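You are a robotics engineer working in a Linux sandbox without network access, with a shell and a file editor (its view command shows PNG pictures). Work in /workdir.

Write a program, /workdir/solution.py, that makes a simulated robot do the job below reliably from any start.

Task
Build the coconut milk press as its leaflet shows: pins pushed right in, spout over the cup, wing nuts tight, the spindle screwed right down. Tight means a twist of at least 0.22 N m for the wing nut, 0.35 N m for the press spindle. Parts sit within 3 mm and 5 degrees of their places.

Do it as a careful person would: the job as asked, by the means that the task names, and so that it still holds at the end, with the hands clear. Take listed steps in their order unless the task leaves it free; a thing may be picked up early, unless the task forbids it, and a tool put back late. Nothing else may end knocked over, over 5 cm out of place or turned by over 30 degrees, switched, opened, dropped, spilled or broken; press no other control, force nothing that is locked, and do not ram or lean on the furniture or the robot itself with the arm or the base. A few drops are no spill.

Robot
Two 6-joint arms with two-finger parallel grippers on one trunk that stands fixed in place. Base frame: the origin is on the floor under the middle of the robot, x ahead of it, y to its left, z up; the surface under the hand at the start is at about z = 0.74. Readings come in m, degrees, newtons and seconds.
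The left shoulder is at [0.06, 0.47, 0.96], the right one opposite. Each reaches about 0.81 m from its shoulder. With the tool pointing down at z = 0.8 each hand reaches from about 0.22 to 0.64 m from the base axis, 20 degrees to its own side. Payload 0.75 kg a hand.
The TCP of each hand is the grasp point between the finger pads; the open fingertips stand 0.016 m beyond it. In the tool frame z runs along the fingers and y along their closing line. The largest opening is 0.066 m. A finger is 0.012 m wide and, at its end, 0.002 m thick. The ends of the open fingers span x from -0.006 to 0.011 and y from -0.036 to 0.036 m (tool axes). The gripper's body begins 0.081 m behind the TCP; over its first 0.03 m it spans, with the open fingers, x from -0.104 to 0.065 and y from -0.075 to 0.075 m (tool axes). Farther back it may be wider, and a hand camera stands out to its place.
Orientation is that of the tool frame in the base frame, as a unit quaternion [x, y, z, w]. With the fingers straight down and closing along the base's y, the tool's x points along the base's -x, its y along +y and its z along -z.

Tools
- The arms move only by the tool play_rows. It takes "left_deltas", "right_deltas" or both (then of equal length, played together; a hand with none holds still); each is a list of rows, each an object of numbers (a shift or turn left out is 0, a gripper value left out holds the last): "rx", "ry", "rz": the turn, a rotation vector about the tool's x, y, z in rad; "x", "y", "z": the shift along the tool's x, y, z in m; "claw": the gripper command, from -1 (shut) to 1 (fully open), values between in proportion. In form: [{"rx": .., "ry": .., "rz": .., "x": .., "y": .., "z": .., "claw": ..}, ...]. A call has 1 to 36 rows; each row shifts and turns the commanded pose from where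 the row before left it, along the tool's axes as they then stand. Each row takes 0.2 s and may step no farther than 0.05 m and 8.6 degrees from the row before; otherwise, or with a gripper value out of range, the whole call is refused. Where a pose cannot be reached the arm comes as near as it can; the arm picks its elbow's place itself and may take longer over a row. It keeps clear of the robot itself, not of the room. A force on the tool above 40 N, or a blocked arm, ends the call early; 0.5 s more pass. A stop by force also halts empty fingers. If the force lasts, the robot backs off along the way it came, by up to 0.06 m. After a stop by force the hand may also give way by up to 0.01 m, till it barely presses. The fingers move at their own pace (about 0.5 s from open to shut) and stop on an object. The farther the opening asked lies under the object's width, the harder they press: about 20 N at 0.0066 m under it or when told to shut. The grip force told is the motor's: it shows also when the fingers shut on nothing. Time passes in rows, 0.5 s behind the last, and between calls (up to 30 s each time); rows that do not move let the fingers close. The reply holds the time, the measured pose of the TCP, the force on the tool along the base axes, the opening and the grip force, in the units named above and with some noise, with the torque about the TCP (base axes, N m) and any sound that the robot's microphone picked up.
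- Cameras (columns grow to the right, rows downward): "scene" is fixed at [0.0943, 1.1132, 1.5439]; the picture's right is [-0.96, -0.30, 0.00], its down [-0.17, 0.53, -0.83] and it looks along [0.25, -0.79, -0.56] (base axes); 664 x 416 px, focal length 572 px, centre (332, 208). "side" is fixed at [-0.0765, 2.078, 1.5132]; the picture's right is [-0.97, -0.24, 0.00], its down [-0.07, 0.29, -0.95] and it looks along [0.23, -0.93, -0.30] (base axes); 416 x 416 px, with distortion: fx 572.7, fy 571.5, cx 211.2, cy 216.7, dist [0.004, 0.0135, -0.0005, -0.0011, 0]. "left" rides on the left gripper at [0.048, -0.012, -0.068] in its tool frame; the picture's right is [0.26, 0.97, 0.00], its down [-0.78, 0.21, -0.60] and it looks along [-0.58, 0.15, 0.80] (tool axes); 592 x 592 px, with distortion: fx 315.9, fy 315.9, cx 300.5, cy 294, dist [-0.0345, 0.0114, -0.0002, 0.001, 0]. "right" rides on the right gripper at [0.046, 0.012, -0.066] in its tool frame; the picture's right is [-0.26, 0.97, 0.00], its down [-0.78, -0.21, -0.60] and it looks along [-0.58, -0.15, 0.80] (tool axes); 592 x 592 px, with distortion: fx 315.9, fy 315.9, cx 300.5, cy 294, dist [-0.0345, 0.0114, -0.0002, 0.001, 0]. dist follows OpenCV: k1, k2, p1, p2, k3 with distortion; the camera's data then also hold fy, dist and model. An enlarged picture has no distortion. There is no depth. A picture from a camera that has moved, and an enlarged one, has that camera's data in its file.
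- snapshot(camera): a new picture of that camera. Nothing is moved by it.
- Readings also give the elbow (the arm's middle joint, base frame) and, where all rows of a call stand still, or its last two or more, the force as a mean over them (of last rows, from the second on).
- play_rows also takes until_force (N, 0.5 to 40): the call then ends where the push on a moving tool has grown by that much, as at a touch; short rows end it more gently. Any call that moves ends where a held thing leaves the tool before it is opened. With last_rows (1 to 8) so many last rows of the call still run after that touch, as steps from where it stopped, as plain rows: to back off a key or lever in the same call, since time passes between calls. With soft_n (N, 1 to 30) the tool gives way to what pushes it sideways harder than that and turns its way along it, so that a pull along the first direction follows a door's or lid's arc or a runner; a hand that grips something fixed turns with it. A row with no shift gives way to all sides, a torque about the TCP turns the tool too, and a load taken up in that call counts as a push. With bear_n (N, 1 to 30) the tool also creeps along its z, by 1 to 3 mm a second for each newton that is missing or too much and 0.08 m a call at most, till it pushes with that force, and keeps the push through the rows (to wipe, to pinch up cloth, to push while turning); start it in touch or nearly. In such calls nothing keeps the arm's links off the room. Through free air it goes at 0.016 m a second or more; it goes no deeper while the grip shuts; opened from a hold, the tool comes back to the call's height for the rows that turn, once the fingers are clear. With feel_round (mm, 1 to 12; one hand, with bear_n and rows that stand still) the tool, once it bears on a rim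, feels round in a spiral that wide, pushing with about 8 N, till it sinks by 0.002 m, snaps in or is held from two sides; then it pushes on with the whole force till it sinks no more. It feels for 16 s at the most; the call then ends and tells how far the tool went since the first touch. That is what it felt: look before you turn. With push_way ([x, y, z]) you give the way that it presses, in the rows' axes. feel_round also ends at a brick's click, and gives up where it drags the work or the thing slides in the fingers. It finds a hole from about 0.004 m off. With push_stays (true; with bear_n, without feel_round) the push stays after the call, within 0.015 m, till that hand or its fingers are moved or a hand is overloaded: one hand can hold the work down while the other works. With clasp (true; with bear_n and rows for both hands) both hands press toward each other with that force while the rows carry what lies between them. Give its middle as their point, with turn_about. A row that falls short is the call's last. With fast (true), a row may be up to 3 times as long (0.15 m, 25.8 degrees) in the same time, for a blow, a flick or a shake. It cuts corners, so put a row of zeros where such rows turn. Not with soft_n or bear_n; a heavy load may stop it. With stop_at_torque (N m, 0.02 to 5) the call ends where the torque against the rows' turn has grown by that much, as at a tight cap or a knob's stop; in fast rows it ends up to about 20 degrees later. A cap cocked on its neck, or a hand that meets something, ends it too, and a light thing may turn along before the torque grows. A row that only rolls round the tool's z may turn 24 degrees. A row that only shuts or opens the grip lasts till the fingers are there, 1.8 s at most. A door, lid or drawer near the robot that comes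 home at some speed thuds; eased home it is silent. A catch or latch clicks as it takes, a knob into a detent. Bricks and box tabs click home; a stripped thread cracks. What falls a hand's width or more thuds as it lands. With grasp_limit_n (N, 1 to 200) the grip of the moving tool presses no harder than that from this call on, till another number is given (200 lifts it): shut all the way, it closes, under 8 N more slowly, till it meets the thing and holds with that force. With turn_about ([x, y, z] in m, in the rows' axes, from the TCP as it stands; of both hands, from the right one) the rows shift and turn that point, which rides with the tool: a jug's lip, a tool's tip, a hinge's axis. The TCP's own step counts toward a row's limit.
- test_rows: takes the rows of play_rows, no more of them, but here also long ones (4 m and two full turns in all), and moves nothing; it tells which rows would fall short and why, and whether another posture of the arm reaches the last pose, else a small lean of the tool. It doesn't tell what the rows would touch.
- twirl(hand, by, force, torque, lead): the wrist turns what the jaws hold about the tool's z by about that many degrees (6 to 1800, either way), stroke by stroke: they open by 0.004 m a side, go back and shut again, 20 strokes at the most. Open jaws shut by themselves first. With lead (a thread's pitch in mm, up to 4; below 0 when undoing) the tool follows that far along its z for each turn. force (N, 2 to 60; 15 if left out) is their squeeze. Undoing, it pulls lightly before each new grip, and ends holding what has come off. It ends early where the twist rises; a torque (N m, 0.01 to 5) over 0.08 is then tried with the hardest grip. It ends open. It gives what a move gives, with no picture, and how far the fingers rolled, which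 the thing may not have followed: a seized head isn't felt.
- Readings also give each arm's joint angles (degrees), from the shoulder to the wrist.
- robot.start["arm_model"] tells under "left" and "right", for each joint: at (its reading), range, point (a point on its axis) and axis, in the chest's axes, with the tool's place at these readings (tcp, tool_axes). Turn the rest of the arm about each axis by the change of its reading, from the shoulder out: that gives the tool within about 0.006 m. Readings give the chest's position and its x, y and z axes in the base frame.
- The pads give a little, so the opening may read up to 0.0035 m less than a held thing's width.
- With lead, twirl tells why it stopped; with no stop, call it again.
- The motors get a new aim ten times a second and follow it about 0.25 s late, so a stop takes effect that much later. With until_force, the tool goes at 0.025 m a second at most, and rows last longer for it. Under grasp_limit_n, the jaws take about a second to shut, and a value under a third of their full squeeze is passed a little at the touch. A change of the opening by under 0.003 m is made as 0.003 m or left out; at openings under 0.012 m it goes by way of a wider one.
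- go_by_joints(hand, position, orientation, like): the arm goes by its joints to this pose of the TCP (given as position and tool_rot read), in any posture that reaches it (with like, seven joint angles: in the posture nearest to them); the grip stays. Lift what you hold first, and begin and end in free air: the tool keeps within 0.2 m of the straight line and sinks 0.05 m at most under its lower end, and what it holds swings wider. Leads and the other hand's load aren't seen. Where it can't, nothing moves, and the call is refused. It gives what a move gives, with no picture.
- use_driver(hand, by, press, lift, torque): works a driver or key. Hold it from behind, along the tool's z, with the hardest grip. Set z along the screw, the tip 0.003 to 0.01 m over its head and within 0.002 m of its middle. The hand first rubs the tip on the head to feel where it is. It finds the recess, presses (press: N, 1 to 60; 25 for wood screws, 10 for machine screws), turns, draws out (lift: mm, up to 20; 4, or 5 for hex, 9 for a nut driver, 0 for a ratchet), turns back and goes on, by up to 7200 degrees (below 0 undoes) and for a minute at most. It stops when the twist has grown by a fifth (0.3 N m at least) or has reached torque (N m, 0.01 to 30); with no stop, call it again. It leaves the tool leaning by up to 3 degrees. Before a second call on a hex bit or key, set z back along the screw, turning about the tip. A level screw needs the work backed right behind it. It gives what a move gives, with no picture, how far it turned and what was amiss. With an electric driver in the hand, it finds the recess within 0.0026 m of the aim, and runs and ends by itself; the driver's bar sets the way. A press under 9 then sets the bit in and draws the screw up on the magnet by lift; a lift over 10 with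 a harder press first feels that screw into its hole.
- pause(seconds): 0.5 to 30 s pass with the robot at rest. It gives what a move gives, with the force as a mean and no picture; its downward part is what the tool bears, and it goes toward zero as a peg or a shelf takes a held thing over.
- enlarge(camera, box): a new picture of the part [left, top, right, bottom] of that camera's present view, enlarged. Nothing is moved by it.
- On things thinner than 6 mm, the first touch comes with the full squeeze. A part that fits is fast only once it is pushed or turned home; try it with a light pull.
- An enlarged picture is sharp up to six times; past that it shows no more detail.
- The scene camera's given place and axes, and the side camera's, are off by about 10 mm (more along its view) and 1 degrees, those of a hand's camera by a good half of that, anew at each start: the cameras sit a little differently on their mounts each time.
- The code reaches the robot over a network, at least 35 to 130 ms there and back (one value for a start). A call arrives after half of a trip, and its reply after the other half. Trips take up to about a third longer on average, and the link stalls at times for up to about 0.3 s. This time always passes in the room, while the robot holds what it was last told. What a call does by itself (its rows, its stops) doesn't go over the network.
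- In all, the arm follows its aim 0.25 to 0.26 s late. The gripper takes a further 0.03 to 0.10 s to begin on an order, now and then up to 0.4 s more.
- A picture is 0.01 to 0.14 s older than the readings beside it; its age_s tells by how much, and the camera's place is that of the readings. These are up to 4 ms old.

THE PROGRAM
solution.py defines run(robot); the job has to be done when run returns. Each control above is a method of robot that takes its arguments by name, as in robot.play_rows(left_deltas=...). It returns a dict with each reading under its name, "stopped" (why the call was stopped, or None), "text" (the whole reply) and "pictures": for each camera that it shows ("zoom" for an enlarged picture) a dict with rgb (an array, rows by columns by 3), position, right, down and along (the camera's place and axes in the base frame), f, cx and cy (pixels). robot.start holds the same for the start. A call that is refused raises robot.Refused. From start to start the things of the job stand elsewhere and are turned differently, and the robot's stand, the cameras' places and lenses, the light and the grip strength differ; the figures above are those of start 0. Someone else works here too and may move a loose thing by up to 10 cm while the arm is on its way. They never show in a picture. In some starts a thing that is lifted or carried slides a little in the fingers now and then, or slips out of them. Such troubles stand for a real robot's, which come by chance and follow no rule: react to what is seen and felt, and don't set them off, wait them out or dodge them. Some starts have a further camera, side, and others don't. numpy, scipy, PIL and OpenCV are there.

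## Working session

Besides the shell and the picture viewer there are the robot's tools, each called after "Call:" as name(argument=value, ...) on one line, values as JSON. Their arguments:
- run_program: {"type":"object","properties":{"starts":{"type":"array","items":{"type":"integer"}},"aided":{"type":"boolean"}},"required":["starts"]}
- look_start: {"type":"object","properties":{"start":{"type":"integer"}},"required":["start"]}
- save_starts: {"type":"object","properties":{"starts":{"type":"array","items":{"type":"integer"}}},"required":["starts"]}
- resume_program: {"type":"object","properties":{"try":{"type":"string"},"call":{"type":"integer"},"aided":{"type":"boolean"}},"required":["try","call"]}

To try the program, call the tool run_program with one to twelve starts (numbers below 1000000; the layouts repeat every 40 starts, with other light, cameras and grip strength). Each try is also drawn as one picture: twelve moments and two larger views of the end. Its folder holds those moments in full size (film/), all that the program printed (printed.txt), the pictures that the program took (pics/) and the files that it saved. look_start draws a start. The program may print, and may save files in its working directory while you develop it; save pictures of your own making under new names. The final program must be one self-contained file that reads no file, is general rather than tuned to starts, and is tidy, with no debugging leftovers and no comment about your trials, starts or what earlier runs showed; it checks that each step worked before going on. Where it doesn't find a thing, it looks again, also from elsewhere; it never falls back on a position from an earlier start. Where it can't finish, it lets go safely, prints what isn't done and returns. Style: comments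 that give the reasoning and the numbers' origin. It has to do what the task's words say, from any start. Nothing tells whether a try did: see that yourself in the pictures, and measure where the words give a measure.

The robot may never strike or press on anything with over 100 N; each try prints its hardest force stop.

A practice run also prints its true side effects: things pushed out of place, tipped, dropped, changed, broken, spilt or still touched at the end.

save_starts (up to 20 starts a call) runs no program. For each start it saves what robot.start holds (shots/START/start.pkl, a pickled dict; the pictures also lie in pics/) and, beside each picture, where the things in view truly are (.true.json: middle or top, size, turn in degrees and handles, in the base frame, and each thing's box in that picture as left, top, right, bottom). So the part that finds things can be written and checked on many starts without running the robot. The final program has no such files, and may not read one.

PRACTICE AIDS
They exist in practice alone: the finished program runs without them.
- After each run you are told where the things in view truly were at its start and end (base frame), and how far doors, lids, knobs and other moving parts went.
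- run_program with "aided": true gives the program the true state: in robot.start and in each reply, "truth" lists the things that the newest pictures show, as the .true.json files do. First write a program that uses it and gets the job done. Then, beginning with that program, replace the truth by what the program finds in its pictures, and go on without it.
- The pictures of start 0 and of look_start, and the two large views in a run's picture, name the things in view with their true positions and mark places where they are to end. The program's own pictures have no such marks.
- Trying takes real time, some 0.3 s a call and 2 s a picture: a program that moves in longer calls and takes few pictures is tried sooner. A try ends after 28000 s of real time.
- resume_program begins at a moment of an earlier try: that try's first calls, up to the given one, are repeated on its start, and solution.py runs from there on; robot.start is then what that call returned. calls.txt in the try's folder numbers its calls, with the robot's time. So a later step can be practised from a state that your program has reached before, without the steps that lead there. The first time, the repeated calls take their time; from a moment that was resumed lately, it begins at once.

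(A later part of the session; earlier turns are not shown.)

View /workdir/v/a.png

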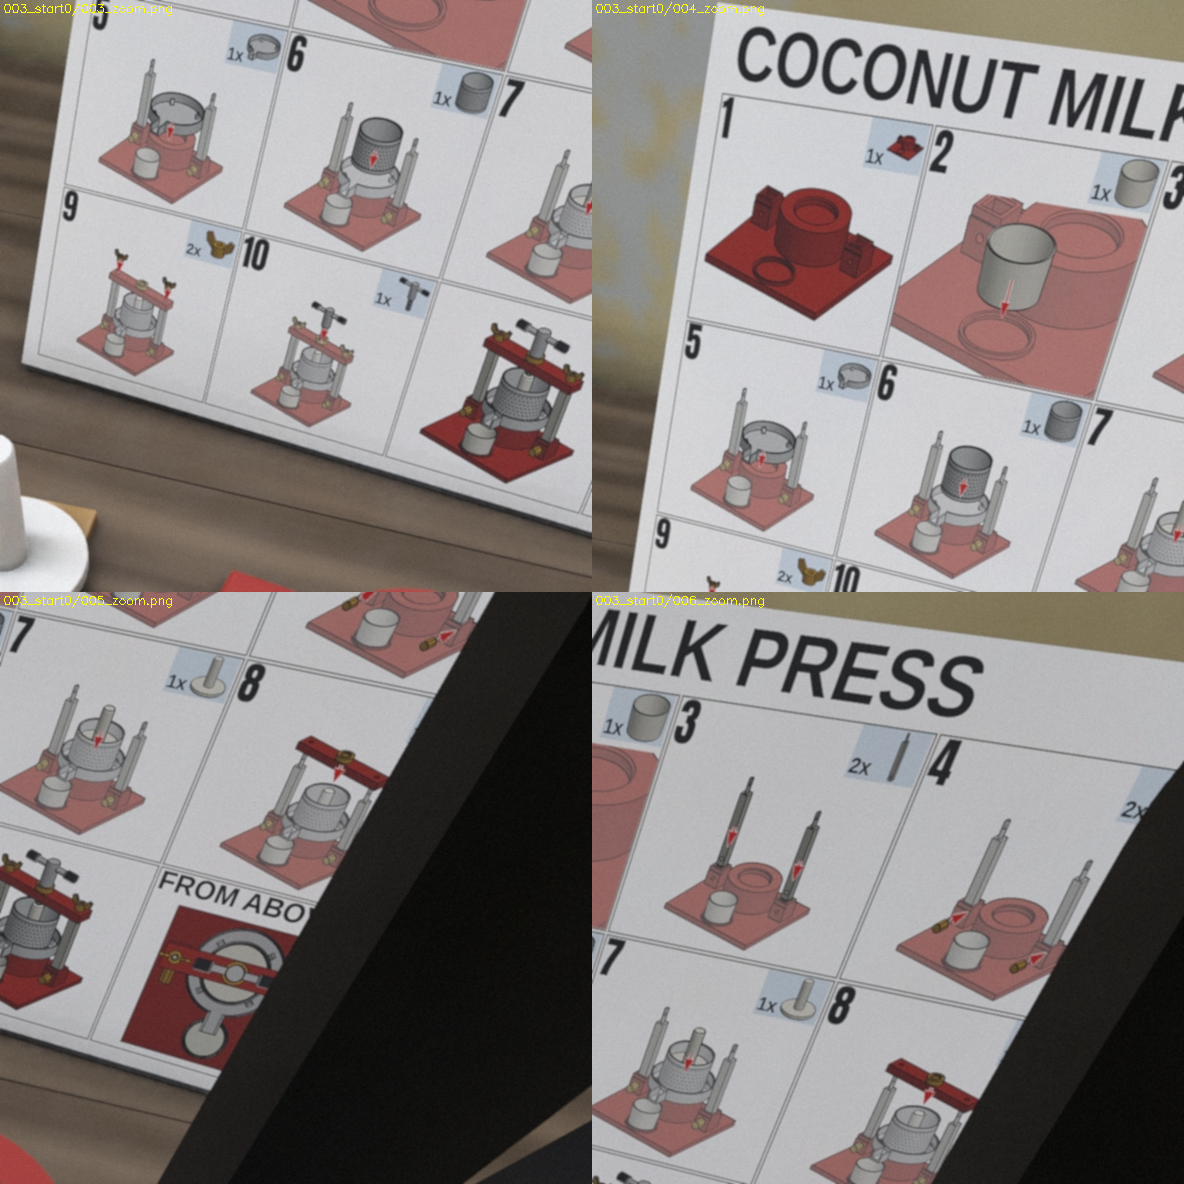

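View /workdir/v/b.png

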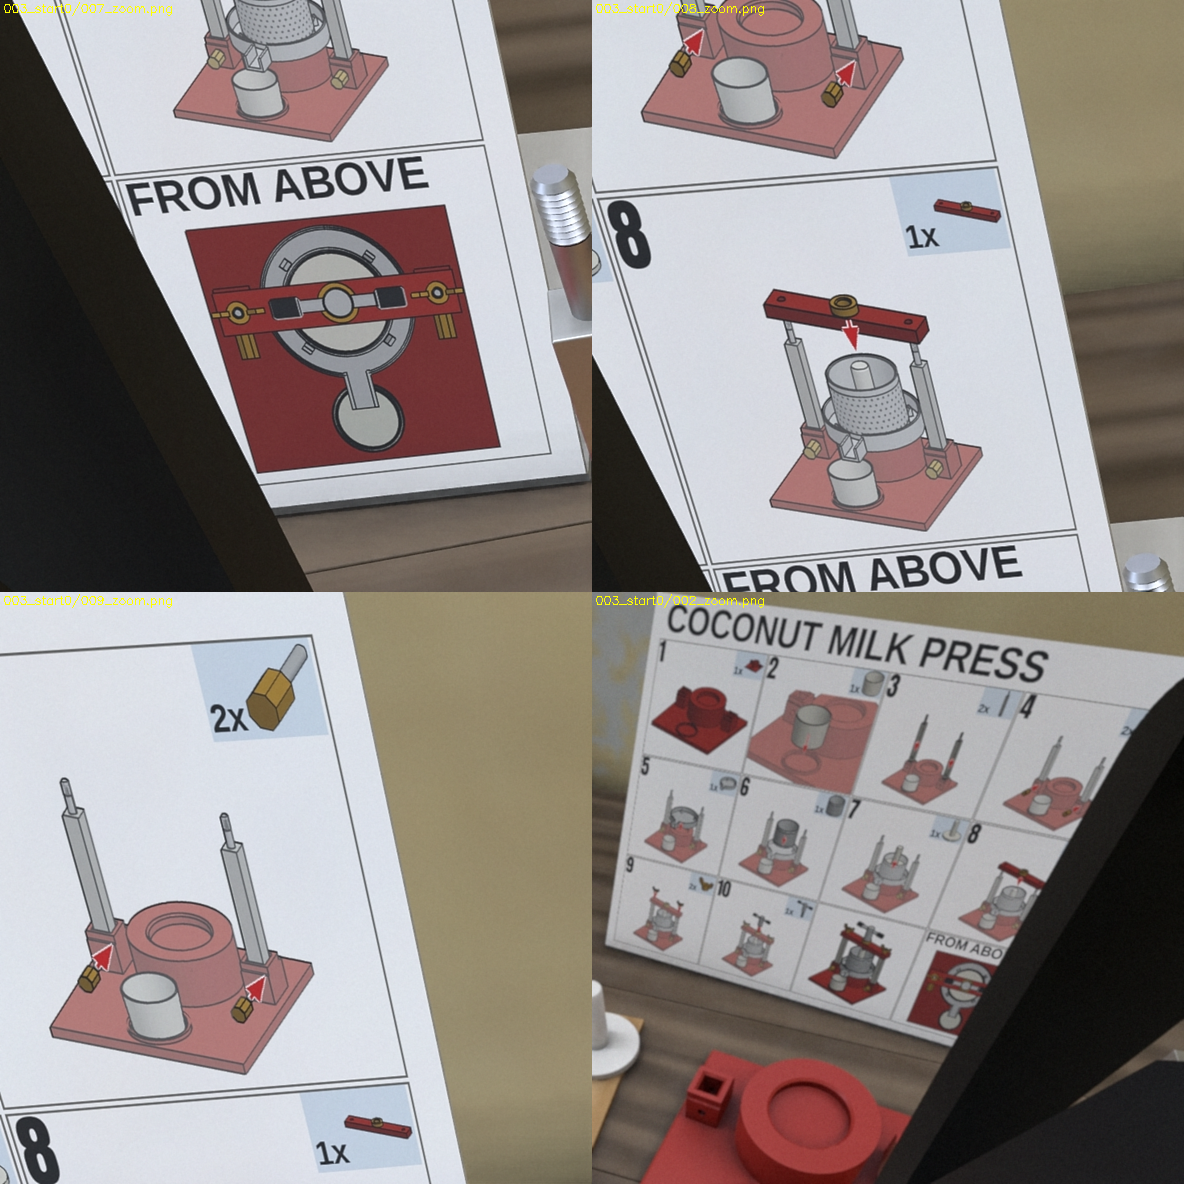

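View /workdir/v/c.png

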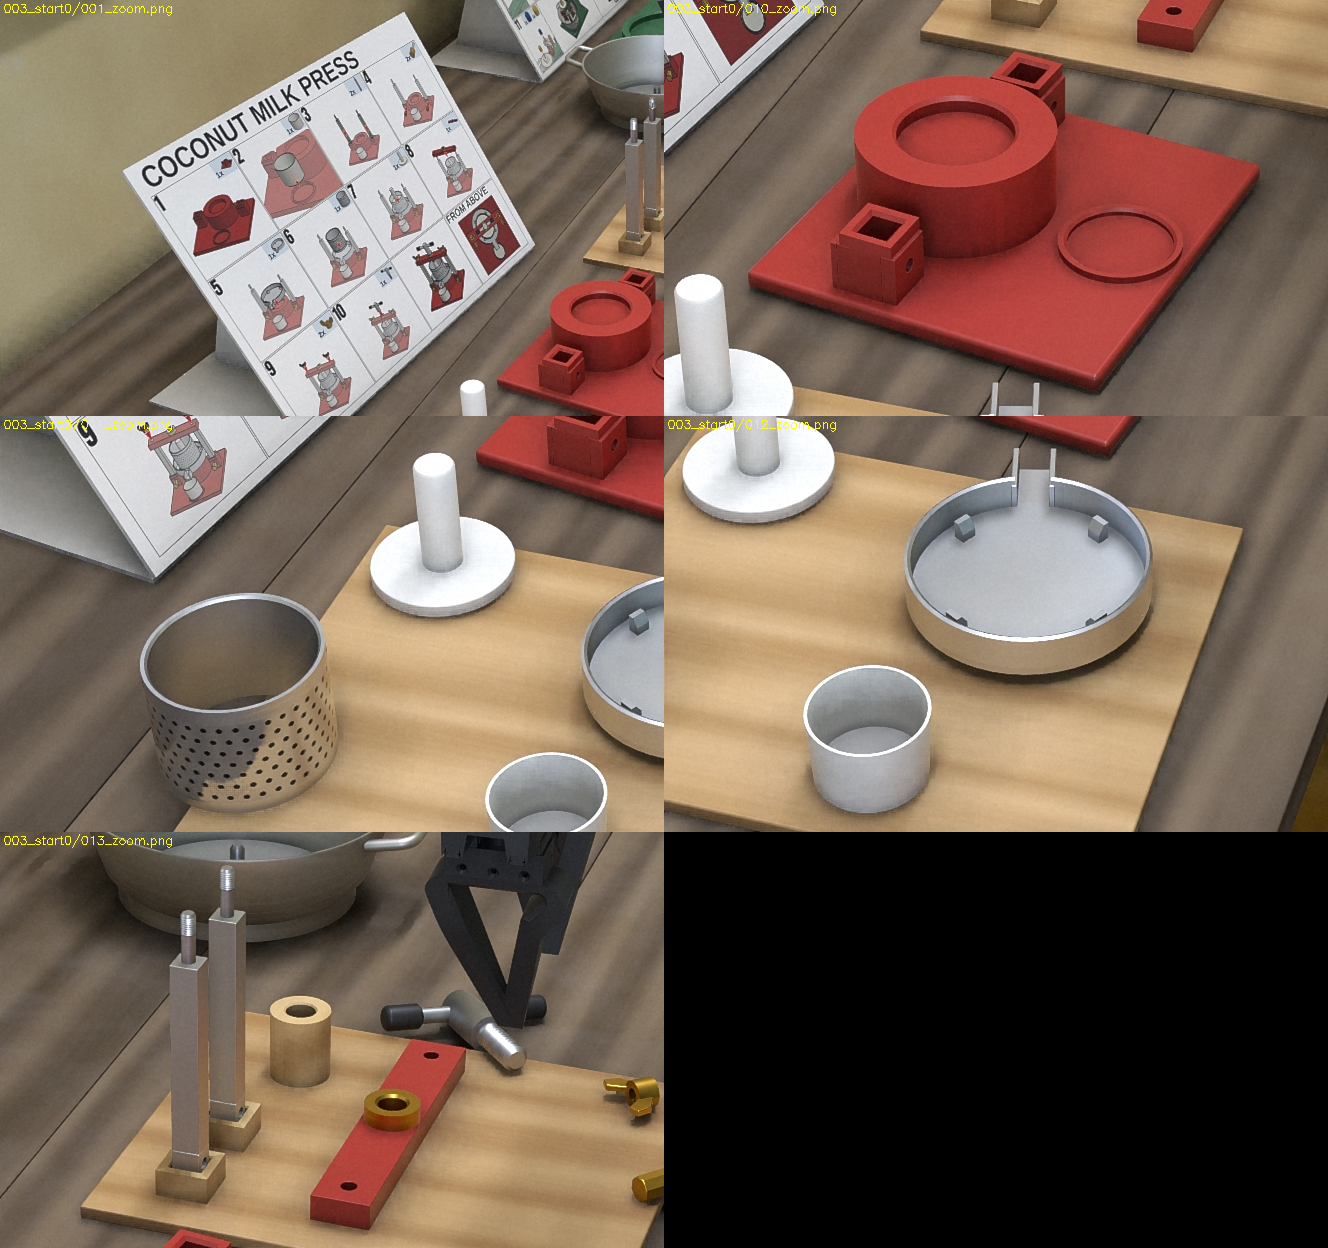

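View /workdir/v/d.png

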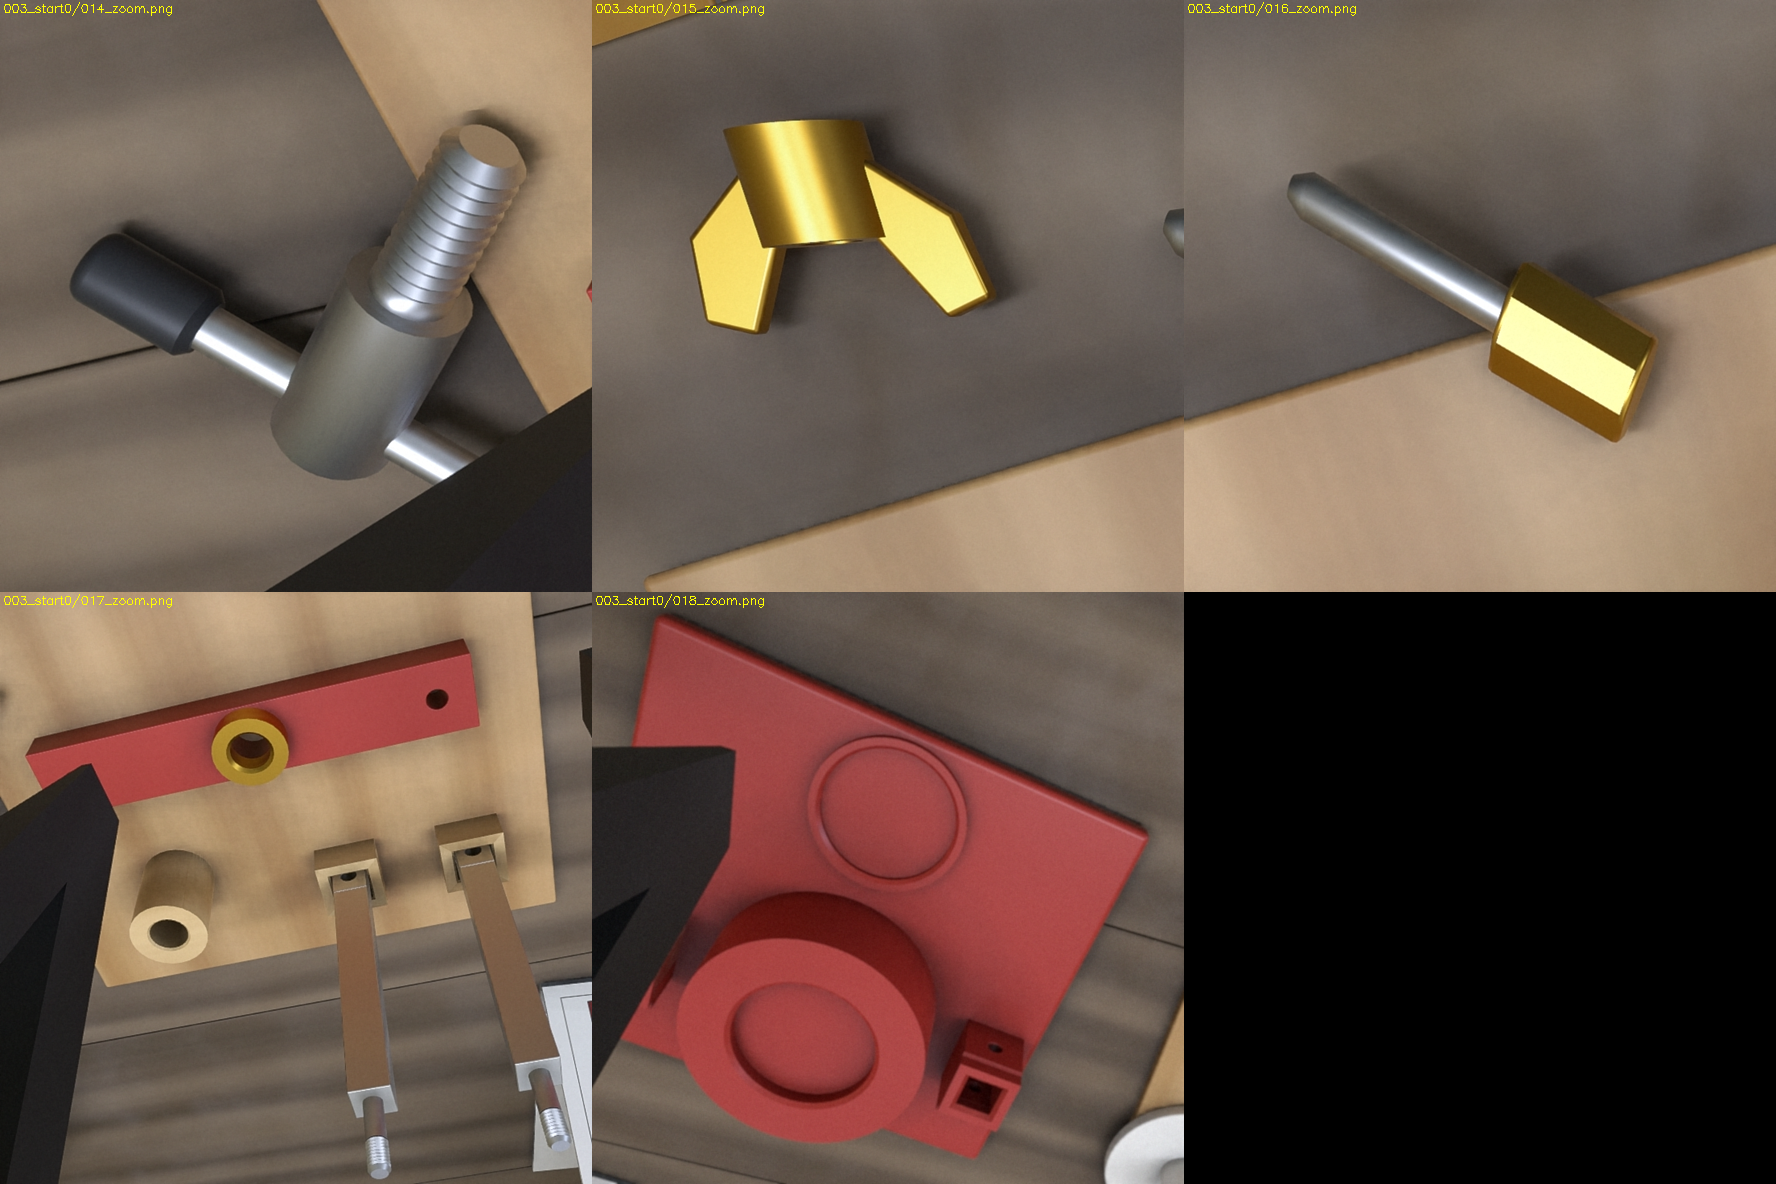

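```bash
cd /workdir; cat > tr.py <<'EOF'
import json,glob,pickle,numpy as np
def truth(s):
    out=[]
    for f in sorted(glob.glob(f'/workdir/shots/{s}/pics/*.true.json')):
        for t in json.load(open(f))['things']:
            if not any(o['name']==t['name'] and o['centre']==t['centre'] for o in out): out.append(t)
    return out
def start(s): return pickle.load(open(f'/workdir/shots/{s}/start.pkl','rb'))
EOF
python3 -c "
from tr import *
import collections
D=collections.defaultdict(list)
for s in range(40):
    for t in truth(s): D[t['name']].append((s,t))
for n,l in D.items():
    print(n,len(l),set(tuple(t['size']) for s,t in l))
    print('  '+' | '.join('%d: %.3f %.3f %.3f y%d t%d'%(s,*t['centre'],t['yaw'],t['tilt']) for s,t in l))
"
```

```text
press base 40 {(0.204, 0.196, 0.056)}
  0: 0.502 0.072 0.768 y-97 t0 | 1: 0.469 0.030 0.768 y-91 t0 | 2: 0.417 -0.035 0.768 y-92 t0 | 3: 0.509 0.005 0.768 y-88 t0 | 4: 0.481 0.071 0.768 y-108 t0 | 5: 0.492 -0.052 0.768 y-96 t0 | 6: 0.495 0.085 0.768 y-83 t0 | 7: 0.432 0.056 0.768 y-93 t0 | 8: 0.461 -0.023 0.768 y-88 t0 | 9: 0.501 0.004 0.768 y-94 t0 | 10: 0.498 -0.043 0.768 y-84 t0 | 11: 0.484 0.048 0.768 y-89 t0 | 12: 0.459 0.008 0.768 y-84 t0 | 13: 0.495 0.082 0.768 y-88 t0 | 14: 0.511 -0.036 0.768 y-112 t0 | 15: 0.504 0.009 0.768 y-83 t0 | 16: 0.488 0.154 0.768 y-86 t0 | 17: 0.454 0.060 0.768 y-86 t0 | 18: 0.525 -0.042 0.768 y-99 t0 | 19: 0.530 0.015 0.768 y-87 t0 | 20: 0.499 0.065 0.768 y-99 t0 | 21: 0.463 0.005 0.768 y-103 t0 | 22: 0.492 -0.030 0.768 y-79 t0 | 23: 0.406 -0.003 0.768 y-80 t0 | 24: 0.488 -0.047 0.768 y-76 t0 | 25: 0.458 0.019 0.768 y-113 t0 | 26: 0.506 0.003 0.768 y-79 t0 | 27: 0.471 0.146 0.768 y-90 t0 | 28: 0.462 0.062 0.768 y-81 t0 | 29: 0.500 0.006 0.768 y-100 t0 | 30: 0.499 0.015 0.768 y-91 t0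 | 31: 0.475 0.105 0.768 y-92 t0 | 32: 0.484 0.116 0.768 y-90 t0 | 33: 0.475 0.073 0.768 y-83 t0 | 34: 0.508 0.022 0.768 y-92 t0 | 35: 0.408 -0.005 0.768 y-92 t0 | 36: 0.493 0.015 0.768 y-90 t0 | 37: 0.477 0.023 0.768 y-90 t0 | 38: 0.540 0.073 0.768 y-86 t0 | 39: 0.505 0.032 0.768 y-120 t0
white milk cup 40 {(0.054, 0.054, 0.038)}
  0: 0.441 0.435 0.767 y-168 t0 | 1: 0.331 0.394 0.767 y144 t0 | 2: 0.298 0.365 0.767 y-137 t0 | 3: 0.519 0.212 0.766 y-50 t18 | 4: 0.457 0.504 0.764 y18 t12 | 5: 0.542 0.278 0.767 y-159 t0 | 6: 0.370 0.490 0.767 y81 t0 | 7: 0.275 0.464 0.767 y-144 t0 | 8: 0.372 0.380 0.767 y63 t0 | 9: 0.426 0.454 0.765 y-171 t16 | 10: 0.323 0.346 0.767 y-26 t0 | 11: 0.318 0.457 0.766 y32 t18 | 12: 0.719 0.342 0.759 y37 t0 | 13: 0.341 0.472 0.767 y142 t0 | 14: 0.509 0.338 0.767 y-98 t0 | 15: 0.424 0.484 0.759 y-167 t0 | 16: 0.345 0.501 0.766 y-9 t17 | 17: 0.347 0.452 0.767 y141 t0 | 18: 0.378 0.356 0.767 y123 t0 | 19: 0.433 0.462 0.766 y-71 t17 | 20: 0.400 0.518 0.765 y130 t17 | 21: 0.433 0.400 0.767 y-28 t0 | 22: 0.444 0.335 0.767 y-26 t0 | 23: 0.355 0.375 0.767 y-28 t0 | 24: 0.362 0.381 0.767 y98 t0 | 25: 0.448 0.457 0.765 y80 t14 | 26: 0.521 0.449 0.767 y139 t0 | 27: 0.425 0.501 0.767 y19 t0 | 28: 0.348 0.467 0.765 y58 t17 | 29: 0.489 0.387 0.767 y78 t0 | 30: 0.590 0.252 0.767 y161 t0 | 31: 0.379 0.460 0.767 y138 t0 | 32: 0.496 0.586 0.759 y73 t0 | 33: 0.309 0.506 0.765 y-167 t17 | 34: 0.281 0.420 0.765 y-24 t15 | 35: 0.356 0.347 0.767 y-3 t0 | 36: 0.382 0.398 0.767 y-88 t0 | 37: 0.671 0.312 0.759 y-21 t0 | 38: 0.385 0.493 0.767 y-92 t0 | 39: 0.325 0.430 0.767 y-156 t0
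drip pan 40 {(0.12, 0.146, 0.03)}
  0: 0.419 0.294 0.763 y19 t0 | 1: 0.386 0.254 0.763 y-20 t0 | 2: 0.456 0.236 0.763 y-170 t0 | 3: 0.357 0.492 0.758 y-175 t9 | 4: 0.359 0.316 0.763 y-76 t0 | 5: 0.404 0.172 0.763 y-83 t0 | 6: 0.353 0.321 0.763 y-13 t0 | 7: 0.421 0.293 0.763 y-167 t0 | 8: 0.360 0.193 0.763 y-1 t0 | 9: 0.388 0.283 0.763 y70 t0 | 10: 0.584 0.211 0.763 y-141 t0 | 11: 0.435 0.389 0.763 y176 t0 | 12: 0.342 0.248 0.763 y-32 t0 | 13: 0.360 0.321 0.763 y-119 t0 | 14: 0.467 0.224 0.763 y-89 t0 | 15: 0.351 0.305 0.763 y-179 t0 | 16: 0.438 0.388 0.763 y-93 t0 | 17: 0.417 0.294 0.763 y117 t0 | 18: 0.424 0.210 0.763 y-35 t0 | 19: 0.402 0.253 0.763 y-160 t0 | 20: 0.420 0.316 0.763 y41 t0 | 21: 0.443 0.231 0.763 y-8 t0 | 22: 0.378 0.192 0.763 y105 t0 | 23: 0.337 0.243 0.763 y95 t0 | 24: 0.384 0.205 0.763 y165 t0 | 25: 0.401 0.276 0.763 y-98 t0 | 26: 0.659 0.402 0.763 y176 t0 | 27: 0.415 0.357 0.763 y20 t0 | 28: 0.425 0.324 0.763 y-100 t0 | 29: 0.398 0.236 0.763 y-174 t0 | 30: 0.360 0.334 0.763 y29 t0 | 31: 0.444 0.309 0.763 y-86 t0 | 32: 0.368 0.487 0.763 y159 t0 | 33: 0.444 0.432 0.763 y-37 t0 | 34: 0.368 0.299 0.763 y87 t0 | 35: 0.330 0.211 0.763 y-146 t0 | 36: 0.346 0.257 0.763 y156 t0 | 37: 0.385 0.237 0.763 y21 t0 | 38: 0.405 0.296 0.763 y119 t0 | 39: 0.385 0.278 0.763 y-94 t0
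press basket 40 {(0.085, 0.085, 0.065)}
  0: 0.610 0.420 0.780 y-53 t0 | 1: 0.652 0.396 0.777 y-21 t6 | 2: 0.626 0.322 0.777 y92 t6 | 3: 0.335 0.291 0.780 y-111 t0 | 4: 0.548 0.438 0.780 y79 t0 | 5: 0.462 0.386 0.777 y94 t7 | 6: 0.567 0.475 0.780 y179 t0 | 7: 0.558 0.377 0.780 y95 t0 | 8: 0.602 0.264 0.780 y-103 t0 | 9: 0.610 0.434 0.778 y92 t7 | 10: 0.473 0.385 0.777 y21 t6 | 11: 0.573 0.426 0.780 y-23 t0 | 12: 0.514 0.371 0.780 y-18 t0 | 13: 0.518 0.431 0.780 y177 t0 | 14: 0.660 0.399 0.778 y-101 t7 | 15: 0.640 0.374 0.780 y108 t10 | 16: 0.559 0.503 0.780 y-14 t0 | 17: 0.604 0.445 0.780 y171 t0 | 18: 0.670 0.355 0.780 y-70 t0 | 19: 0.585 0.459 0.778 y112 t8 | 20: 0.641 0.467 0.779 y-125 t9 | 21: 0.550 0.429 0.780 y158 t0 | 22: 0.580 0.372 0.780 y-81 t0 | 23: 0.631 0.309 0.772 y32 t0 | 24: 0.614 0.329 0.780 y17 t0 | 25: 0.566 0.448 0.778 y101 t8 | 26: 0.400 0.471 0.777 y-111 t7 | 27: 0.546 0.528 0.780 y168 t0 | 28: 0.664 0.377 0.778 y146 t8 | 29: 0.368 0.436 0.779 y-101 t9 | 30: 0.588 0.401 0.780 y99 t0 | 31: 0.596 0.436 0.780 y-140 t0 | 32: 0.334 0.277 0.777 y170 t6 | 33: 0.611 0.481 0.778 y-94 t7 | 34: 0.587 0.323 0.780 y-121 t0 | 35: 0.591 0.365 0.778 y63 t7 | 36: 0.531 0.453 0.780 y125 t0 | 37: 0.595 0.442 0.779 y-69 t9 | 38: 0.619 0.450 0.780 y-19 t0 | 39: 0.605 0.417 0.778 y84 t8
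press plunger 40 {(0.078, 0.078, 0.074)}
  0: 0.580 0.264 0.785 y-107 t0 | 1: 0.530 0.316 0.785 y167 t0 | 2: 0.588 0.153 0.783 y90 t11 | 3: 0.324 0.148 0.777 y91 t0 | 4: 0.762 0.365 0.777 y-115 t0 | 5: 0.627 0.154 0.784 y14 t12 | 6: 0.587 0.345 0.785 y-72 t0 | 7: 0.583 0.258 0.783 y-118 t11 | 8: 0.575 0.149 0.785 y9 t0 | 9: 0.612 0.221 0.785 y-148 t0 | 10: 0.327 -0.079 0.777 y-174 t0 | 11: 0.527 0.220 0.785 y-4 t0 | 12: 0.509 0.216 0.785 y-73 t0 | 13: 0.546 0.259 0.785 y-142 t0 | 14: 0.657 0.163 0.785 y-177 t0 | 15: 0.565 0.177 0.783 y13 t11 | 16: 0.694 0.410 0.777 y47 t0 | 17: 0.568 0.328 0.785 y-88 t0 | 18: 0.636 0.175 0.785 y-34 t0 | 19: 0.644 0.201 0.785 y-118 t0 | 20: 0.603 0.275 0.785 y160 t0 | 21: 0.617 0.265 0.783 y-122 t11 | 22: 0.532 0.176 0.785 y-30 t0 | 23: 0.467 0.343 0.785 y-2 t0 | 24: 0.592 0.154 0.784 y-177 t12 | 25: 0.551 0.288 0.785 y71 t0 | 26: 0.392 0.307 0.785 y163 t0 | 27: 0.730 0.505 0.777 y33 t0 | 28: 0.554 0.245 0.785 y-69 t0 | 29: 0.612 0.261 0.785 y-100 t0 | 30: 0.342 0.140 0.777 y1 t0 | 31: 0.592 0.310 0.785 y-86 t0 | 32: 0.606 0.368 0.785 y73 t0 | 33: 0.601 0.347 0.785 y-154 t0 | 34: 0.568 0.202 0.783 y175 t11 | 35: 0.568 0.176 0.785 y124 t0 | 36: 0.569 0.313 0.785 y32 t0 | 37: 0.337 0.441 0.785 y179 t0 | 38: 0.569 0.314 0.785 y-76 t0 | 39: 0.602 0.248 0.784 y-21 t11
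press post 80 {(0.016, 0.016, 0.166)}
  0: 0.570 -0.130 0.831 y-90 t0 | 0: 0.570 -0.190 0.831 y-90 t0 | 1: 0.575 -0.147 0.831 y-87 t0 | 1: 0.578 -0.207 0.831 y-87 t0 | 2: 0.513 -0.215 0.831 y-88 t0 | 2: 0.515 -0.275 0.831 y-88 t0 | 3: 0.556 -0.164 0.831 y-85 t0 | 3: 0.561 -0.223 0.831 y-85 t0 | 4: 0.585 -0.128 0.831 y-87 t0 | 4: 0.588 -0.188 0.831 y-87 t0 | 5: 0.580 -0.283 0.831 y-105 t0 | 5: 0.564 -0.341 0.831 y-105 t0 | 6: 0.585 -0.133 0.831 y-89 t0 | 6: 0.586 -0.193 0.831 y-89 t0 | 7: 0.520 -0.130 0.831 y-90 t0 | 7: 0.520 -0.190 0.831 y-90 t0 | 8: 0.556 -0.221 0.831 y-82 t0 | 8: 0.563 -0.281 0.831 y-82 t0 | 9: 0.584 -0.201 0.831 y-93 t0 | 9: 0.581 -0.261 0.831 y-93 t0 | 10: 0.579 -0.265 0.831 y-88 t0 | 10: 0.581 -0.325 0.831 y-88 t0 | 11: 0.591 -0.163 0.831 y-91 t0 | 11: 0.589 -0.223 0.831 y-91 t0 | 12: 0.568 -0.162 0.831 y-87 t0 | 12: 0.572 -0.222 0.831 y-87 t0 | 13: 0.566 -0.143 0.831 y-89 t0 | 13: 0.567 -0.203 0.831 y-89 t0 | 14: 0.620 -0.230 0.831 y-90 t0 | 14: 0.620 -0.290 0.831 y-90 t0 | 15: 0.559 -0.187 0.831 y-89 t0 | 15: 0.559 -0.247 0.831 y-89 t0 | 16: 0.543 -0.085 0.831 y-86 t0 | 16: 0.548 -0.145 0.831 y-86 t0 | 17: 0.581 -0.120 0.831 y-87 t0 | 17: 0.584 -0.180 0.831 y-87 t0 | 18: 0.612 -0.228 0.831 y-84 t0 | 18: 0.618 -0.288 0.831 y-84 t0 | 19: 0.644 -0.216 0.831 y-97 t0 | 19: 0.637 -0.276 0.831 y-97 t0 | 20: 0.567 -0.120 0.831 y-85 t0 | 20: 0.572 -0.180 0.831 y-85 t0 | 21: 0.566 -0.203 0.831 y-95 t0 | 21: 0.561 -0.263 0.831 y-95 t0 | 22: 0.552 -0.228 0.831 y-92 t0 | 22: 0.550 -0.288 0.831 y-92 t0 | 23: 0.524 -0.203 0.831 y-84 t0 | 23: 0.531 -0.262 0.831 y-84 t0 | 24: 0.570 -0.230 0.831 y-90 t0 | 24: 0.570 -0.290 0.831 y-90 t0 | 25: 0.570 -0.180 0.831 y-90 t0 | 25: 0.570 -0.240 0.831 y-90 t0 | 26: 0.620 -0.180 0.831 y-90 t0 | 26: 0.620 -0.240 0.831 y-90 t0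 | 27: 0.566 -0.060 0.831 y-90 t0 | 27: 0.566 -0.120 0.831 y-90 t0 | 28: 0.563 -0.133 0.831 y-89 t0 | 28: 0.564 -0.193 0.831 y-89 t0 | 29: 0.570 -0.180 0.831 y-90 t0 | 29: 0.570 -0.240 0.831 y-90 t0 | 30: 0.560 -0.168 0.831 y-89 t0 | 30: 0.562 -0.228 0.831 y-89 t0 | 31: 0.567 -0.103 0.831 y-86 t0 | 31: 0.571 -0.163 0.831 y-86 t0 | 32: 0.582 -0.066 0.831 y-93 t0 | 32: 0.579 -0.126 0.831 y-93 t0 | 33: 0.563 -0.131 0.831 y-92 t0 | 33: 0.560 -0.191 0.831 y-92 t0 | 34: 0.560 -0.173 0.831 y-84 t0 | 34: 0.567 -0.233 0.831 y-84 t0 | 35: 0.542 -0.211 0.831 y-93 t0 | 35: 0.539 -0.271 0.831 y-93 t0 | 36: 0.590 -0.179 0.831 y-90 t0 | 36: 0.590 -0.239 0.831 y-90 t0 | 37: 0.579 -0.163 0.831 y-86 t0 | 37: 0.583 -0.222 0.831 y-86 t0 | 38: 0.610 -0.125 0.831 y-88 t0 | 38: 0.612 -0.185 0.831 y-88 t0 | 39: 0.567 -0.218 0.831 y-102 t0 | 39: 0.554 -0.276 0.831 y-102 t0
locking pin 80 {(0.014, 0.051, 0.014)}
  0: 0.310 -0.060 0.747 y154 t0 | 0: 0.315 -0.219 0.755 y138 t0 | 1: 0.351 -0.112 0.755 y-44 t0 | 1: 0.374 -0.225 0.755 y-46 t0 | 2: 0.283 -0.178 0.755 y-16 t0 | 2: 0.332 -0.294 0.755 y-51 t0 | 3: 0.393 -0.194 0.755 y-177 t0 | 3: 0.355 -0.275 0.755 y110 t0 | 4: 0.315 -0.108 0.747 y-42 t0 | 4: 0.368 -0.228 0.755 y-158 t0 | 5: 0.349 -0.200 0.755 y-22 t0 | 5: 0.376 -0.291 0.755 y-105 t0 | 6: 0.313 -0.218 0.747 y65 t90 | 6: 0.392 -0.245 0.755 y-72 t0 | 7: 0.326 -0.130 0.755 y-90 t0 | 7: 0.326 -0.190 0.755 y-90 t0 | 8: 0.309 -0.224 0.759 y-83 t30 | 8: 0.371 -0.306 0.755 y-82 t0 | 9: 0.310 -0.183 0.747 y179 t135 | 9: 0.351 -0.275 0.755 y-2 t0 | 10: 0.404 -0.288 0.755 y-171 t0 | 10: 0.383 -0.360 0.755 y-114 t0 | 11: 0.327 -0.161 0.747 y25 t135 | 11: 0.337 -0.250 0.751 y-133 t8 | 12: 0.344 -0.187 0.755 y170 t0 | 12: 0.327 -0.284 0.755 y66 t0 | 13: 0.341 -0.181 0.755 y150 t0 | 13: 0.371 -0.243 0.755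 y-110 t0 | 14: 0.386 -0.224 0.755 y-55 t0 | 14: 0.395 -0.317 0.755 y-32 t0 | 15: 0.320 -0.099 0.747 y-59 t0 | 15: 0.341 -0.241 0.755 y34 t0 | 16: 0.329 -0.055 0.750 y-158 t7 | 16: 0.335 -0.176 0.755 y84 t0 | 17: 0.300 -0.152 0.747 y161 t0 | 17: 0.322 -0.214 0.751 y68 t22 | 18: 0.425 -0.274 0.755 y-96 t0 | 18: 0.453 -0.332 0.755 y-42 t0 | 19: 0.458 -0.151 0.755 y-57 t0 | 19: 0.458 -0.267 0.755 y-5 t0 | 20: 0.373 -0.136 0.755 y-85 t0 | 20: 0.417 -0.268 0.755 y-122 t0 | 21: 0.320 -0.210 0.760 y-86 t32 | 21: 0.367 -0.247 0.755 y-95 t0 | 22: 0.315 -0.245 0.755 y-69 t0 | 22: 0.356 -0.282 0.755 y-92 t0 | 23: 0.290 -0.160 0.747 y-20 t90 | 23: 0.355 -0.210 0.755 y-153 t0 | 24: 0.345 -0.233 0.755 y-120 t0 | 24: 0.376 -0.332 0.755 y-91 t0 | 25: 0.343 -0.163 0.755 y36 t0 | 25: 0.319 -0.274 0.755 y23 t0 | 26: 0.340 -0.188 0.747 y19 t0 | 26: 0.452 -0.271 0.755 y-71 t0 | 27: 0.392 -0.013 0.747 y-97 t0 | 27: 0.375 -0.159 0.755 y-34 t0 | 28: 0.301 -0.111 0.750 y-122 t6 | 28: 0.329 -0.233 0.755 y-122 t0 | 29: 0.341 -0.185 0.755 y-7 t0 | 29: 0.346 -0.256 0.755 y175 t0 | 30: 0.370 -0.100 0.747 y99 t135 | 30: 0.342 -0.258 0.755 y1 t0 | 31: 0.361 -0.078 0.755 y0 t0 | 31: 0.345 -0.201 0.755 y60 t0 | 32: 0.313 -0.038 0.747 y-43 t0 | 32: 0.313 -0.107 0.749 y-48 t4 | 33: 0.367 -0.100 0.755 y-47 t0 | 33: 0.391 -0.221 0.755 y-49 t0 | 34: 0.384 -0.163 0.755 y66 t0 | 34: 0.410 -0.235 0.755 y-123 t0 | 35: 0.286 -0.215 0.750 y-61 t7 | 35: 0.368 -0.277 0.755 y-82 t0 | 36: 0.332 -0.198 0.747 y0 t0 | 36: 0.395 -0.239 0.755 y-90 t0 | 37: 0.412 -0.114 0.747 y65 t0 | 37: 0.389 -0.237 0.755 y-86 t0 | 38: 0.434 -0.082 0.755 y-6 t0 | 38: 0.394 -0.231 0.755 y158 t0 | 39: 0.336 -0.137 0.755 y-168 t0 | 39: 0.364 -0.234 0.755 y-102 t0
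press crosshead 40 {(0.192, 0.034, 0.026)}
  0: 0.480 -0.215 0.761 y-90 t0 | 1: 0.489 -0.236 0.761 y-87 t0 | 2: 0.427 -0.304 0.761 y-88 t0 | 3: 0.473 -0.256 0.761 y-85 t0 | 4: 0.500 -0.219 0.761 y-87 t0 | 5: 0.471 -0.342 0.761 y-105 t0 | 6: 0.497 -0.219 0.761 y-89 t0 | 7: 0.430 -0.215 0.761 y-90 t0 | 8: 0.477 -0.317 0.761 y-82 t0 | 9: 0.490 -0.281 0.761 y-93 t0 | 10: 0.491 -0.353 0.761 y-88 t0 | 11: 0.499 -0.246 0.761 y-91 t0 | 12: 0.484 -0.253 0.761 y-87 t0 | 13: 0.477 -0.230 0.761 y-89 t0 | 14: 0.530 -0.315 0.761 y-90 t0 | 15: 0.470 -0.273 0.761 y-89 t0 | 16: 0.460 -0.177 0.761 y-86 t0 | 17: 0.495 -0.210 0.761 y-87 t0 | 18: 0.531 -0.322 0.761 y-84 t0 | 19: 0.545 -0.290 0.761 y-97 t0 | 20: 0.484 -0.212 0.761 y-85 t0 | 21: 0.469 -0.280 0.761 y-95 t0 | 22: 0.459 -0.310 0.761 y-92 t0 | 23: 0.444 -0.297 0.761 y-84 t0 | 24: 0.480 -0.315 0.761 y-90 t0 | 25: 0.480 -0.265 0.761 y-90 t0 | 26: 0.530 -0.265 0.761 y-90 t0 | 27: 0.476 -0.145 0.761 y-90 t0 | 28: 0.474 -0.219 0.761 y-89 t0 | 29: 0.480 -0.265 0.761 y-90 t0 | 30: 0.472 -0.255 0.761 y-89 t0 | 31: 0.483 -0.194 0.761 y-86 t0 | 32: 0.488 -0.146 0.761 y-93 t0 | 33: 0.469 -0.212 0.761 y-92 t0 | 34: 0.480 -0.267 0.761 y-84 t0 | 35: 0.448 -0.292 0.761 y-93 t0 | 36: 0.500 -0.264 0.761 y-90 t0 | 37: 0.495 -0.254 0.761 y-86 t0 | 38: 0.523 -0.212 0.761 y-88 t0 | 39: 0.461 -0.281 0.761 y-102 t0
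wing nut 80 {(0.042, 0.017, 0.023)}
  0: 0.287 -0.287 0.748 y81 t90 | 0: 0.358 -0.303 0.756 y132 t90 | 1: 0.308 -0.417 0.748 y146 t90 | 1: 0.414 -0.326 0.756 y-19 t90 | 2: 0.286 -0.427 0.756 y97 t90 | 2: 0.359 -0.392 0.756 y22 t90 | 3: 0.354 -0.386 0.756 y-102 t90 | 3: 0.434 -0.361 0.756 y77 t90 | 4: 0.340 -0.353 0.749 y56 t90 | 4: 0.437 -0.334 0.756 y150 t90 | 5: 0.316 -0.391 0.756 y179 t90 | 5: 0.389 -0.425 0.756 y-7 t90 | 6: 0.355 -0.317 0.756 y171 t90 | 6: 0.472 -0.387 0.748 y105 t90 | 7: 0.282 -0.247 0.756 y-15 t90 | 7: 0.362 -0.367 0.748 y-41 t90 | 8: 0.327 -0.343 0.756 y4 t90 | 8: 0.411 -0.349 0.756 y-33 t90 | 9: 0.367 -0.436 0.748 y-142 t90 | 9: 0.409 -0.315 0.756 y137 t90 | 10: 0.358 -0.527 0.748 y140 t90 | 10: 0.428 -0.424 0.759 y-88 t0 | 11: 0.363 -0.378 0.749 y-81 t90 | 11: 0.394 -0.439 0.748 y126 t90 | 12: 0.318 -0.425 0.748 y180 t90 | 12: 0.400 -0.394 0.749 y81 t90 | 13: 0.355 -0.370 0.748 y39 t122 | 13: 0.489 -0.369 0.748 y-30 t90 | 14: 0.353 -0.405 0.748 y-82 t90 | 14: 0.479 -0.462 0.748 y-56 t90 | 15: 0.313 -0.320 0.756 y-47 t90 | 15: 0.374 -0.315 0.756 y-171 t90 | 16: 0.297 -0.263 0.749 y140 t90 | 16: 0.418 -0.267 0.756 y93 t90 | 17: 0.390 -0.348 0.752 y-116 t68 | 17: 0.453 -0.380 0.748 y-72 t90 | 18: 0.350 -0.344 0.754 y129 t46 | 18: 0.514 -0.457 0.753 y66 t103 | 19: 0.400 -0.304 0.756 y-65 t90 | 19: 0.472 -0.352 0.759 y-97 t0 | 20: 0.339 -0.293 0.756 y-163 t90 | 20: 0.438 -0.359 0.749 y109 t90 | 21: 0.357 -0.413 0.748 y34 t90 | 21: 0.512 -0.394 0.756 y9 t90 | 22: 0.306 -0.338 0.756 y166 t90 | 22: 0.371 -0.328 0.756 y85 t90 | 23: 0.315 -0.393 0.756 y65 t90 | 23: 0.389 -0.342 0.756 y113 t90 | 24: 0.369 -0.452 0.749 y-164 t90 | 24: 0.387 -0.406 0.756 y19 t90 | 25: 0.306 -0.417 0.748 y28 t90 | 25: 0.376 -0.437 0.748 y134 t90 | 26: 0.417 -0.414 0.748 y3 t90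 | 26: 0.505 -0.420 0.748 y106 t90 | 27: 0.342 -0.281 0.750 y-16 t136 | 27: 0.485 -0.281 0.749 y8 t134 | 28: 0.297 -0.366 0.748 y169 t90 | 28: 0.386 -0.360 0.748 y7 t125 | 29: 0.343 -0.361 0.756 y42 t90 | 29: 0.424 -0.305 0.756 y5 t90 | 30: 0.354 -0.328 0.759 y-89 t0 | 30: 0.391 -0.420 0.748 y146 t90 | 31: 0.344 -0.298 0.756 y-51 t90 | 31: 0.436 -0.339 0.749 y-104 t90 | 32: 0.290 -0.246 0.748 y-85 t90 | 32: 0.406 -0.282 0.748 y-40 t90 | 33: 0.319 -0.348 0.751 y174 t0 | 33: 0.431 -0.389 0.748 y133 t90 | 34: 0.319 -0.328 0.754 y-24 t103 | 34: 0.442 -0.405 0.749 y140 t90 | 35: 0.338 -0.373 0.756 y14 t90 | 35: 0.390 -0.478 0.748 y-120 t90 | 36: 0.368 -0.356 0.756 y90 t90 | 36: 0.434 -0.433 0.748 y-105 t90 | 37: 0.349 -0.327 0.756 y112 t90 | 37: 0.485 -0.378 0.756 y20 t90 | 38: 0.351 -0.299 0.749 y63 t90 | 38: 0.465 -0.264 0.756 y-16 t90 | 39: 0.287 -0.375 0.750 y168 t83 | 39: 0.372 -0.321 0.756 y42 t90
press spindle 40 {(0.11, 0.024, 0.086)}
  0: 0.461 -0.351 0.755 y40 t94 | 1: 0.544 -0.377 0.755 y135 t79 | 2: 0.544 -0.391 0.760 y113 t90 | 3: 0.620 -0.390 0.752 y126 t90 | 4: 0.578 -0.274 0.793 y-87 t0 | 5: 0.599 -0.484 0.754 y-156 t80 | 6: 0.588 -0.349 0.760 y177 t90 | 7: 0.555 -0.313 0.760 y-16 t90 | 8: 0.569 -0.401 0.760 y87 t90 | 9: 0.600 -0.366 0.760 y-16 t90 | 10: 0.617 -0.470 0.762 y38 t105 | 11: 0.579 -0.378 0.755 y-13 t95 | 12: 0.612 -0.370 0.760 y-143 t90 | 13: 0.598 -0.292 0.760 y37 t90 | 14: 0.663 -0.427 0.760 y-146 t90 | 15: 0.545 -0.332 0.793 y-89 t0 | 16: 0.534 -0.267 0.760 y51 t90 | 17: 0.664 -0.259 0.754 y-43 t81 | 18: 0.648 -0.369 0.760 y-4 t90 | 19: 0.656 -0.370 0.760 y-3 t90 | 20: 0.632 -0.313 0.760 y-51 t90 | 21: 0.611 -0.371 0.755 y123 t94 | 22: 0.558 -0.402 0.760 y114 t90 | 23: 0.565 -0.410 0.760 y134 t90 | 24: 0.578 -0.444 0.755 y-5 t95 | 25: 0.594 -0.381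 0.760 y101 t90 | 26: 0.645 -0.370 0.760 y-39 t90 | 27: 0.594 -0.241 0.760 y93 t90 | 28: 0.559 -0.324 0.760 y-75 t90 | 29: 0.638 -0.394 0.752 y-170 t89 | 30: 0.627 -0.311 0.752 y4 t89 | 31: 0.620 -0.305 0.760 y-111 t90 | 32: 0.573 -0.268 0.760 y-82 t90 | 33: 0.557 -0.242 0.760 y66 t90 | 34: 0.649 -0.333 0.752 y-8 t89 | 35: 0.616 -0.342 0.752 y-165 t89 | 36: 0.580 -0.360 0.760 y-73 t90 | 37: 0.658 -0.322 0.752 y-5 t89 | 38: 0.649 -0.320 0.760 y-151 t90 | 39: 0.592 -0.338 0.760 y86 t102
press frame board 40 {(0.25, 0.3, 0.05)}
  0: 0.470 -0.215 0.765 y-90 t0 | 1: 0.479 -0.237 0.765 y-87 t0 | 2: 0.417 -0.304 0.765 y-88 t0 | 3: 0.463 -0.257 0.765 y-85 t0 | 4: 0.490 -0.219 0.765 y-87 t0 | 5: 0.461 -0.339 0.765 y-105 t0 | 6: 0.487 -0.220 0.765 y-89 t0 | 7: 0.420 -0.215 0.765 y-90 t0 | 8: 0.468 -0.318 0.765 y-82 t0 | 9: 0.480 -0.280 0.765 y-93 t0 | 10: 0.481 -0.353 0.765 y-88 t0 | 11: 0.489 -0.245 0.765 y-91 t0 | 12: 0.474 -0.253 0.765 y-87 t0 | 13: 0.467 -0.230 0.765 y-89 t0 | 14: 0.520 -0.315 0.765 y-90 t0 | 15: 0.460 -0.273 0.765 y-89 t0 | 16: 0.450 -0.178 0.765 y-86 t0 | 17: 0.485 -0.210 0.765 y-87 t0 | 18: 0.521 -0.323 0.765 y-84 t0 | 19: 0.535 -0.289 0.765 y-97 t0 | 20: 0.474 -0.213 0.765 y-85 t0 | 21: 0.459 -0.280 0.765 y-95 t0 | 22: 0.449 -0.310 0.765 y-92 t0 | 23: 0.434 -0.298 0.765 y-84 t0 | 24: 0.470 -0.315 0.765 y-90 t0 | 25: 0.470 -0.265 0.765 y-90 t0 | 26: 0.520 -0.265 0.765 y-90 t0 | 27: 0.466 -0.145 0.765 y-90 t0 | 28: 0.464 -0.220 0.765 y-89 t0 | 29: 0.470 -0.265 0.765 y-90 t0 | 30: 0.462 -0.256 0.765 y-89 t0 | 31: 0.473 -0.195 0.765 y-86 t0 | 32: 0.478 -0.146 0.765 y-93 t0 | 33: 0.459 -0.212 0.765 y-92 t0 | 34: 0.470 -0.268 0.765 y-84 t0 | 35: 0.438 -0.291 0.765 y-93 t0 | 36: 0.490 -0.264 0.765 y-90 t0 | 37: 0.485 -0.255 0.765 y-86 t0 | 38: 0.513 -0.213 0.765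 y-88 t0 | 39: 0.451 -0.279 0.765 y-102 t0
press basket board 38 {(0.25, 0.3, 0.008)}
  0: 0.473 0.353 0.744 y-87 t0 | 1: 0.468 0.334 0.744 y-90 t0 | 2: 0.436 0.284 0.744 y-95 t0 | 3: 0.448 0.341 0.744 y-88 t0 | 4: 0.469 0.358 0.744 y-96 t0 | 5: 0.456 0.229 0.744 y-83 t0 | 6: 0.470 0.391 0.744 y-92 t0 | 7: 0.420 0.377 0.744 y-90 t0 | 8: 0.457 0.245 0.744 y-98 t0 | 9: 0.467 0.317 0.744 y-91 t0 | 10: 0.470 0.225 0.744 y-90 t0 | 11: 0.470 0.325 0.744 y-90 t0 | 12: 0.480 0.305 0.744 y-106 t0 | 13: 0.463 0.363 0.744 y-93 t0 | 14: 0.525 0.275 0.744 y-89 t0 | 15: 0.485 0.311 0.744 y-87 t0 | 16: 0.499 0.434 0.744 y-93 t0 | 17: 0.477 0.385 0.744 y-88 t0 | 18: 0.525 0.280 0.744 y-90 t0 | 20: 0.495 0.376 0.744 y-95 t0 | 22: 0.482 0.257 0.744 y-95 t0 | 23: 0.391 0.280 0.744 y-86 t0 | 24: 0.481 0.291 0.744 y-92 t0 | 25: 0.466 0.316 0.744 y-98 t0 | 26: 0.529 0.328 0.744 y-93 t0 | 27: 0.470 0.425 0.744 y-90 t0 | 28: 0.491 0.364 0.744 y-100 t0 | 29: 0.489 0.315 0.744 y-93 t0 | 30: 0.464 0.336 0.744 y-90 t0 | 31: 0.498 0.363 0.744 y-86 t0 | 32: 0.470 0.425 0.744 y-90 t0 | 33: 0.457 0.381 0.744 y-95 t0 | 34: 0.444 0.336 0.744 y-89 t0 | 35: 0.420 0.275 0.744 y-90 t0 | 36: 0.445 0.333 0.744 y-92 t0 | 37: 0.470 0.325 0.744 y-90 t0 | 38: 0.506 0.362 0.744 y-99 t0 | 39: 0.446 0.324 0.744 y-94 t0
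press leaflet 5 {(0.42, 0.193, 0.265)}
  7: 0.756 0.053 0.873 y-90 t0 | 20: 0.777 0.079 0.873 y-92 t0 | 23: 0.770 -0.043 0.873 y-91 t0 | 32: 0.788 0.104 0.873 y-89 t0 | 37: 0.777 0.017 0.873 y-94 t0
stirrer pan 2 {(0.207, 0.269, 0.072)}
  34: 0.680 -0.565 0.776 y-90 t0 | 36: 0.680 -0.565 0.776 y-90 t0
```

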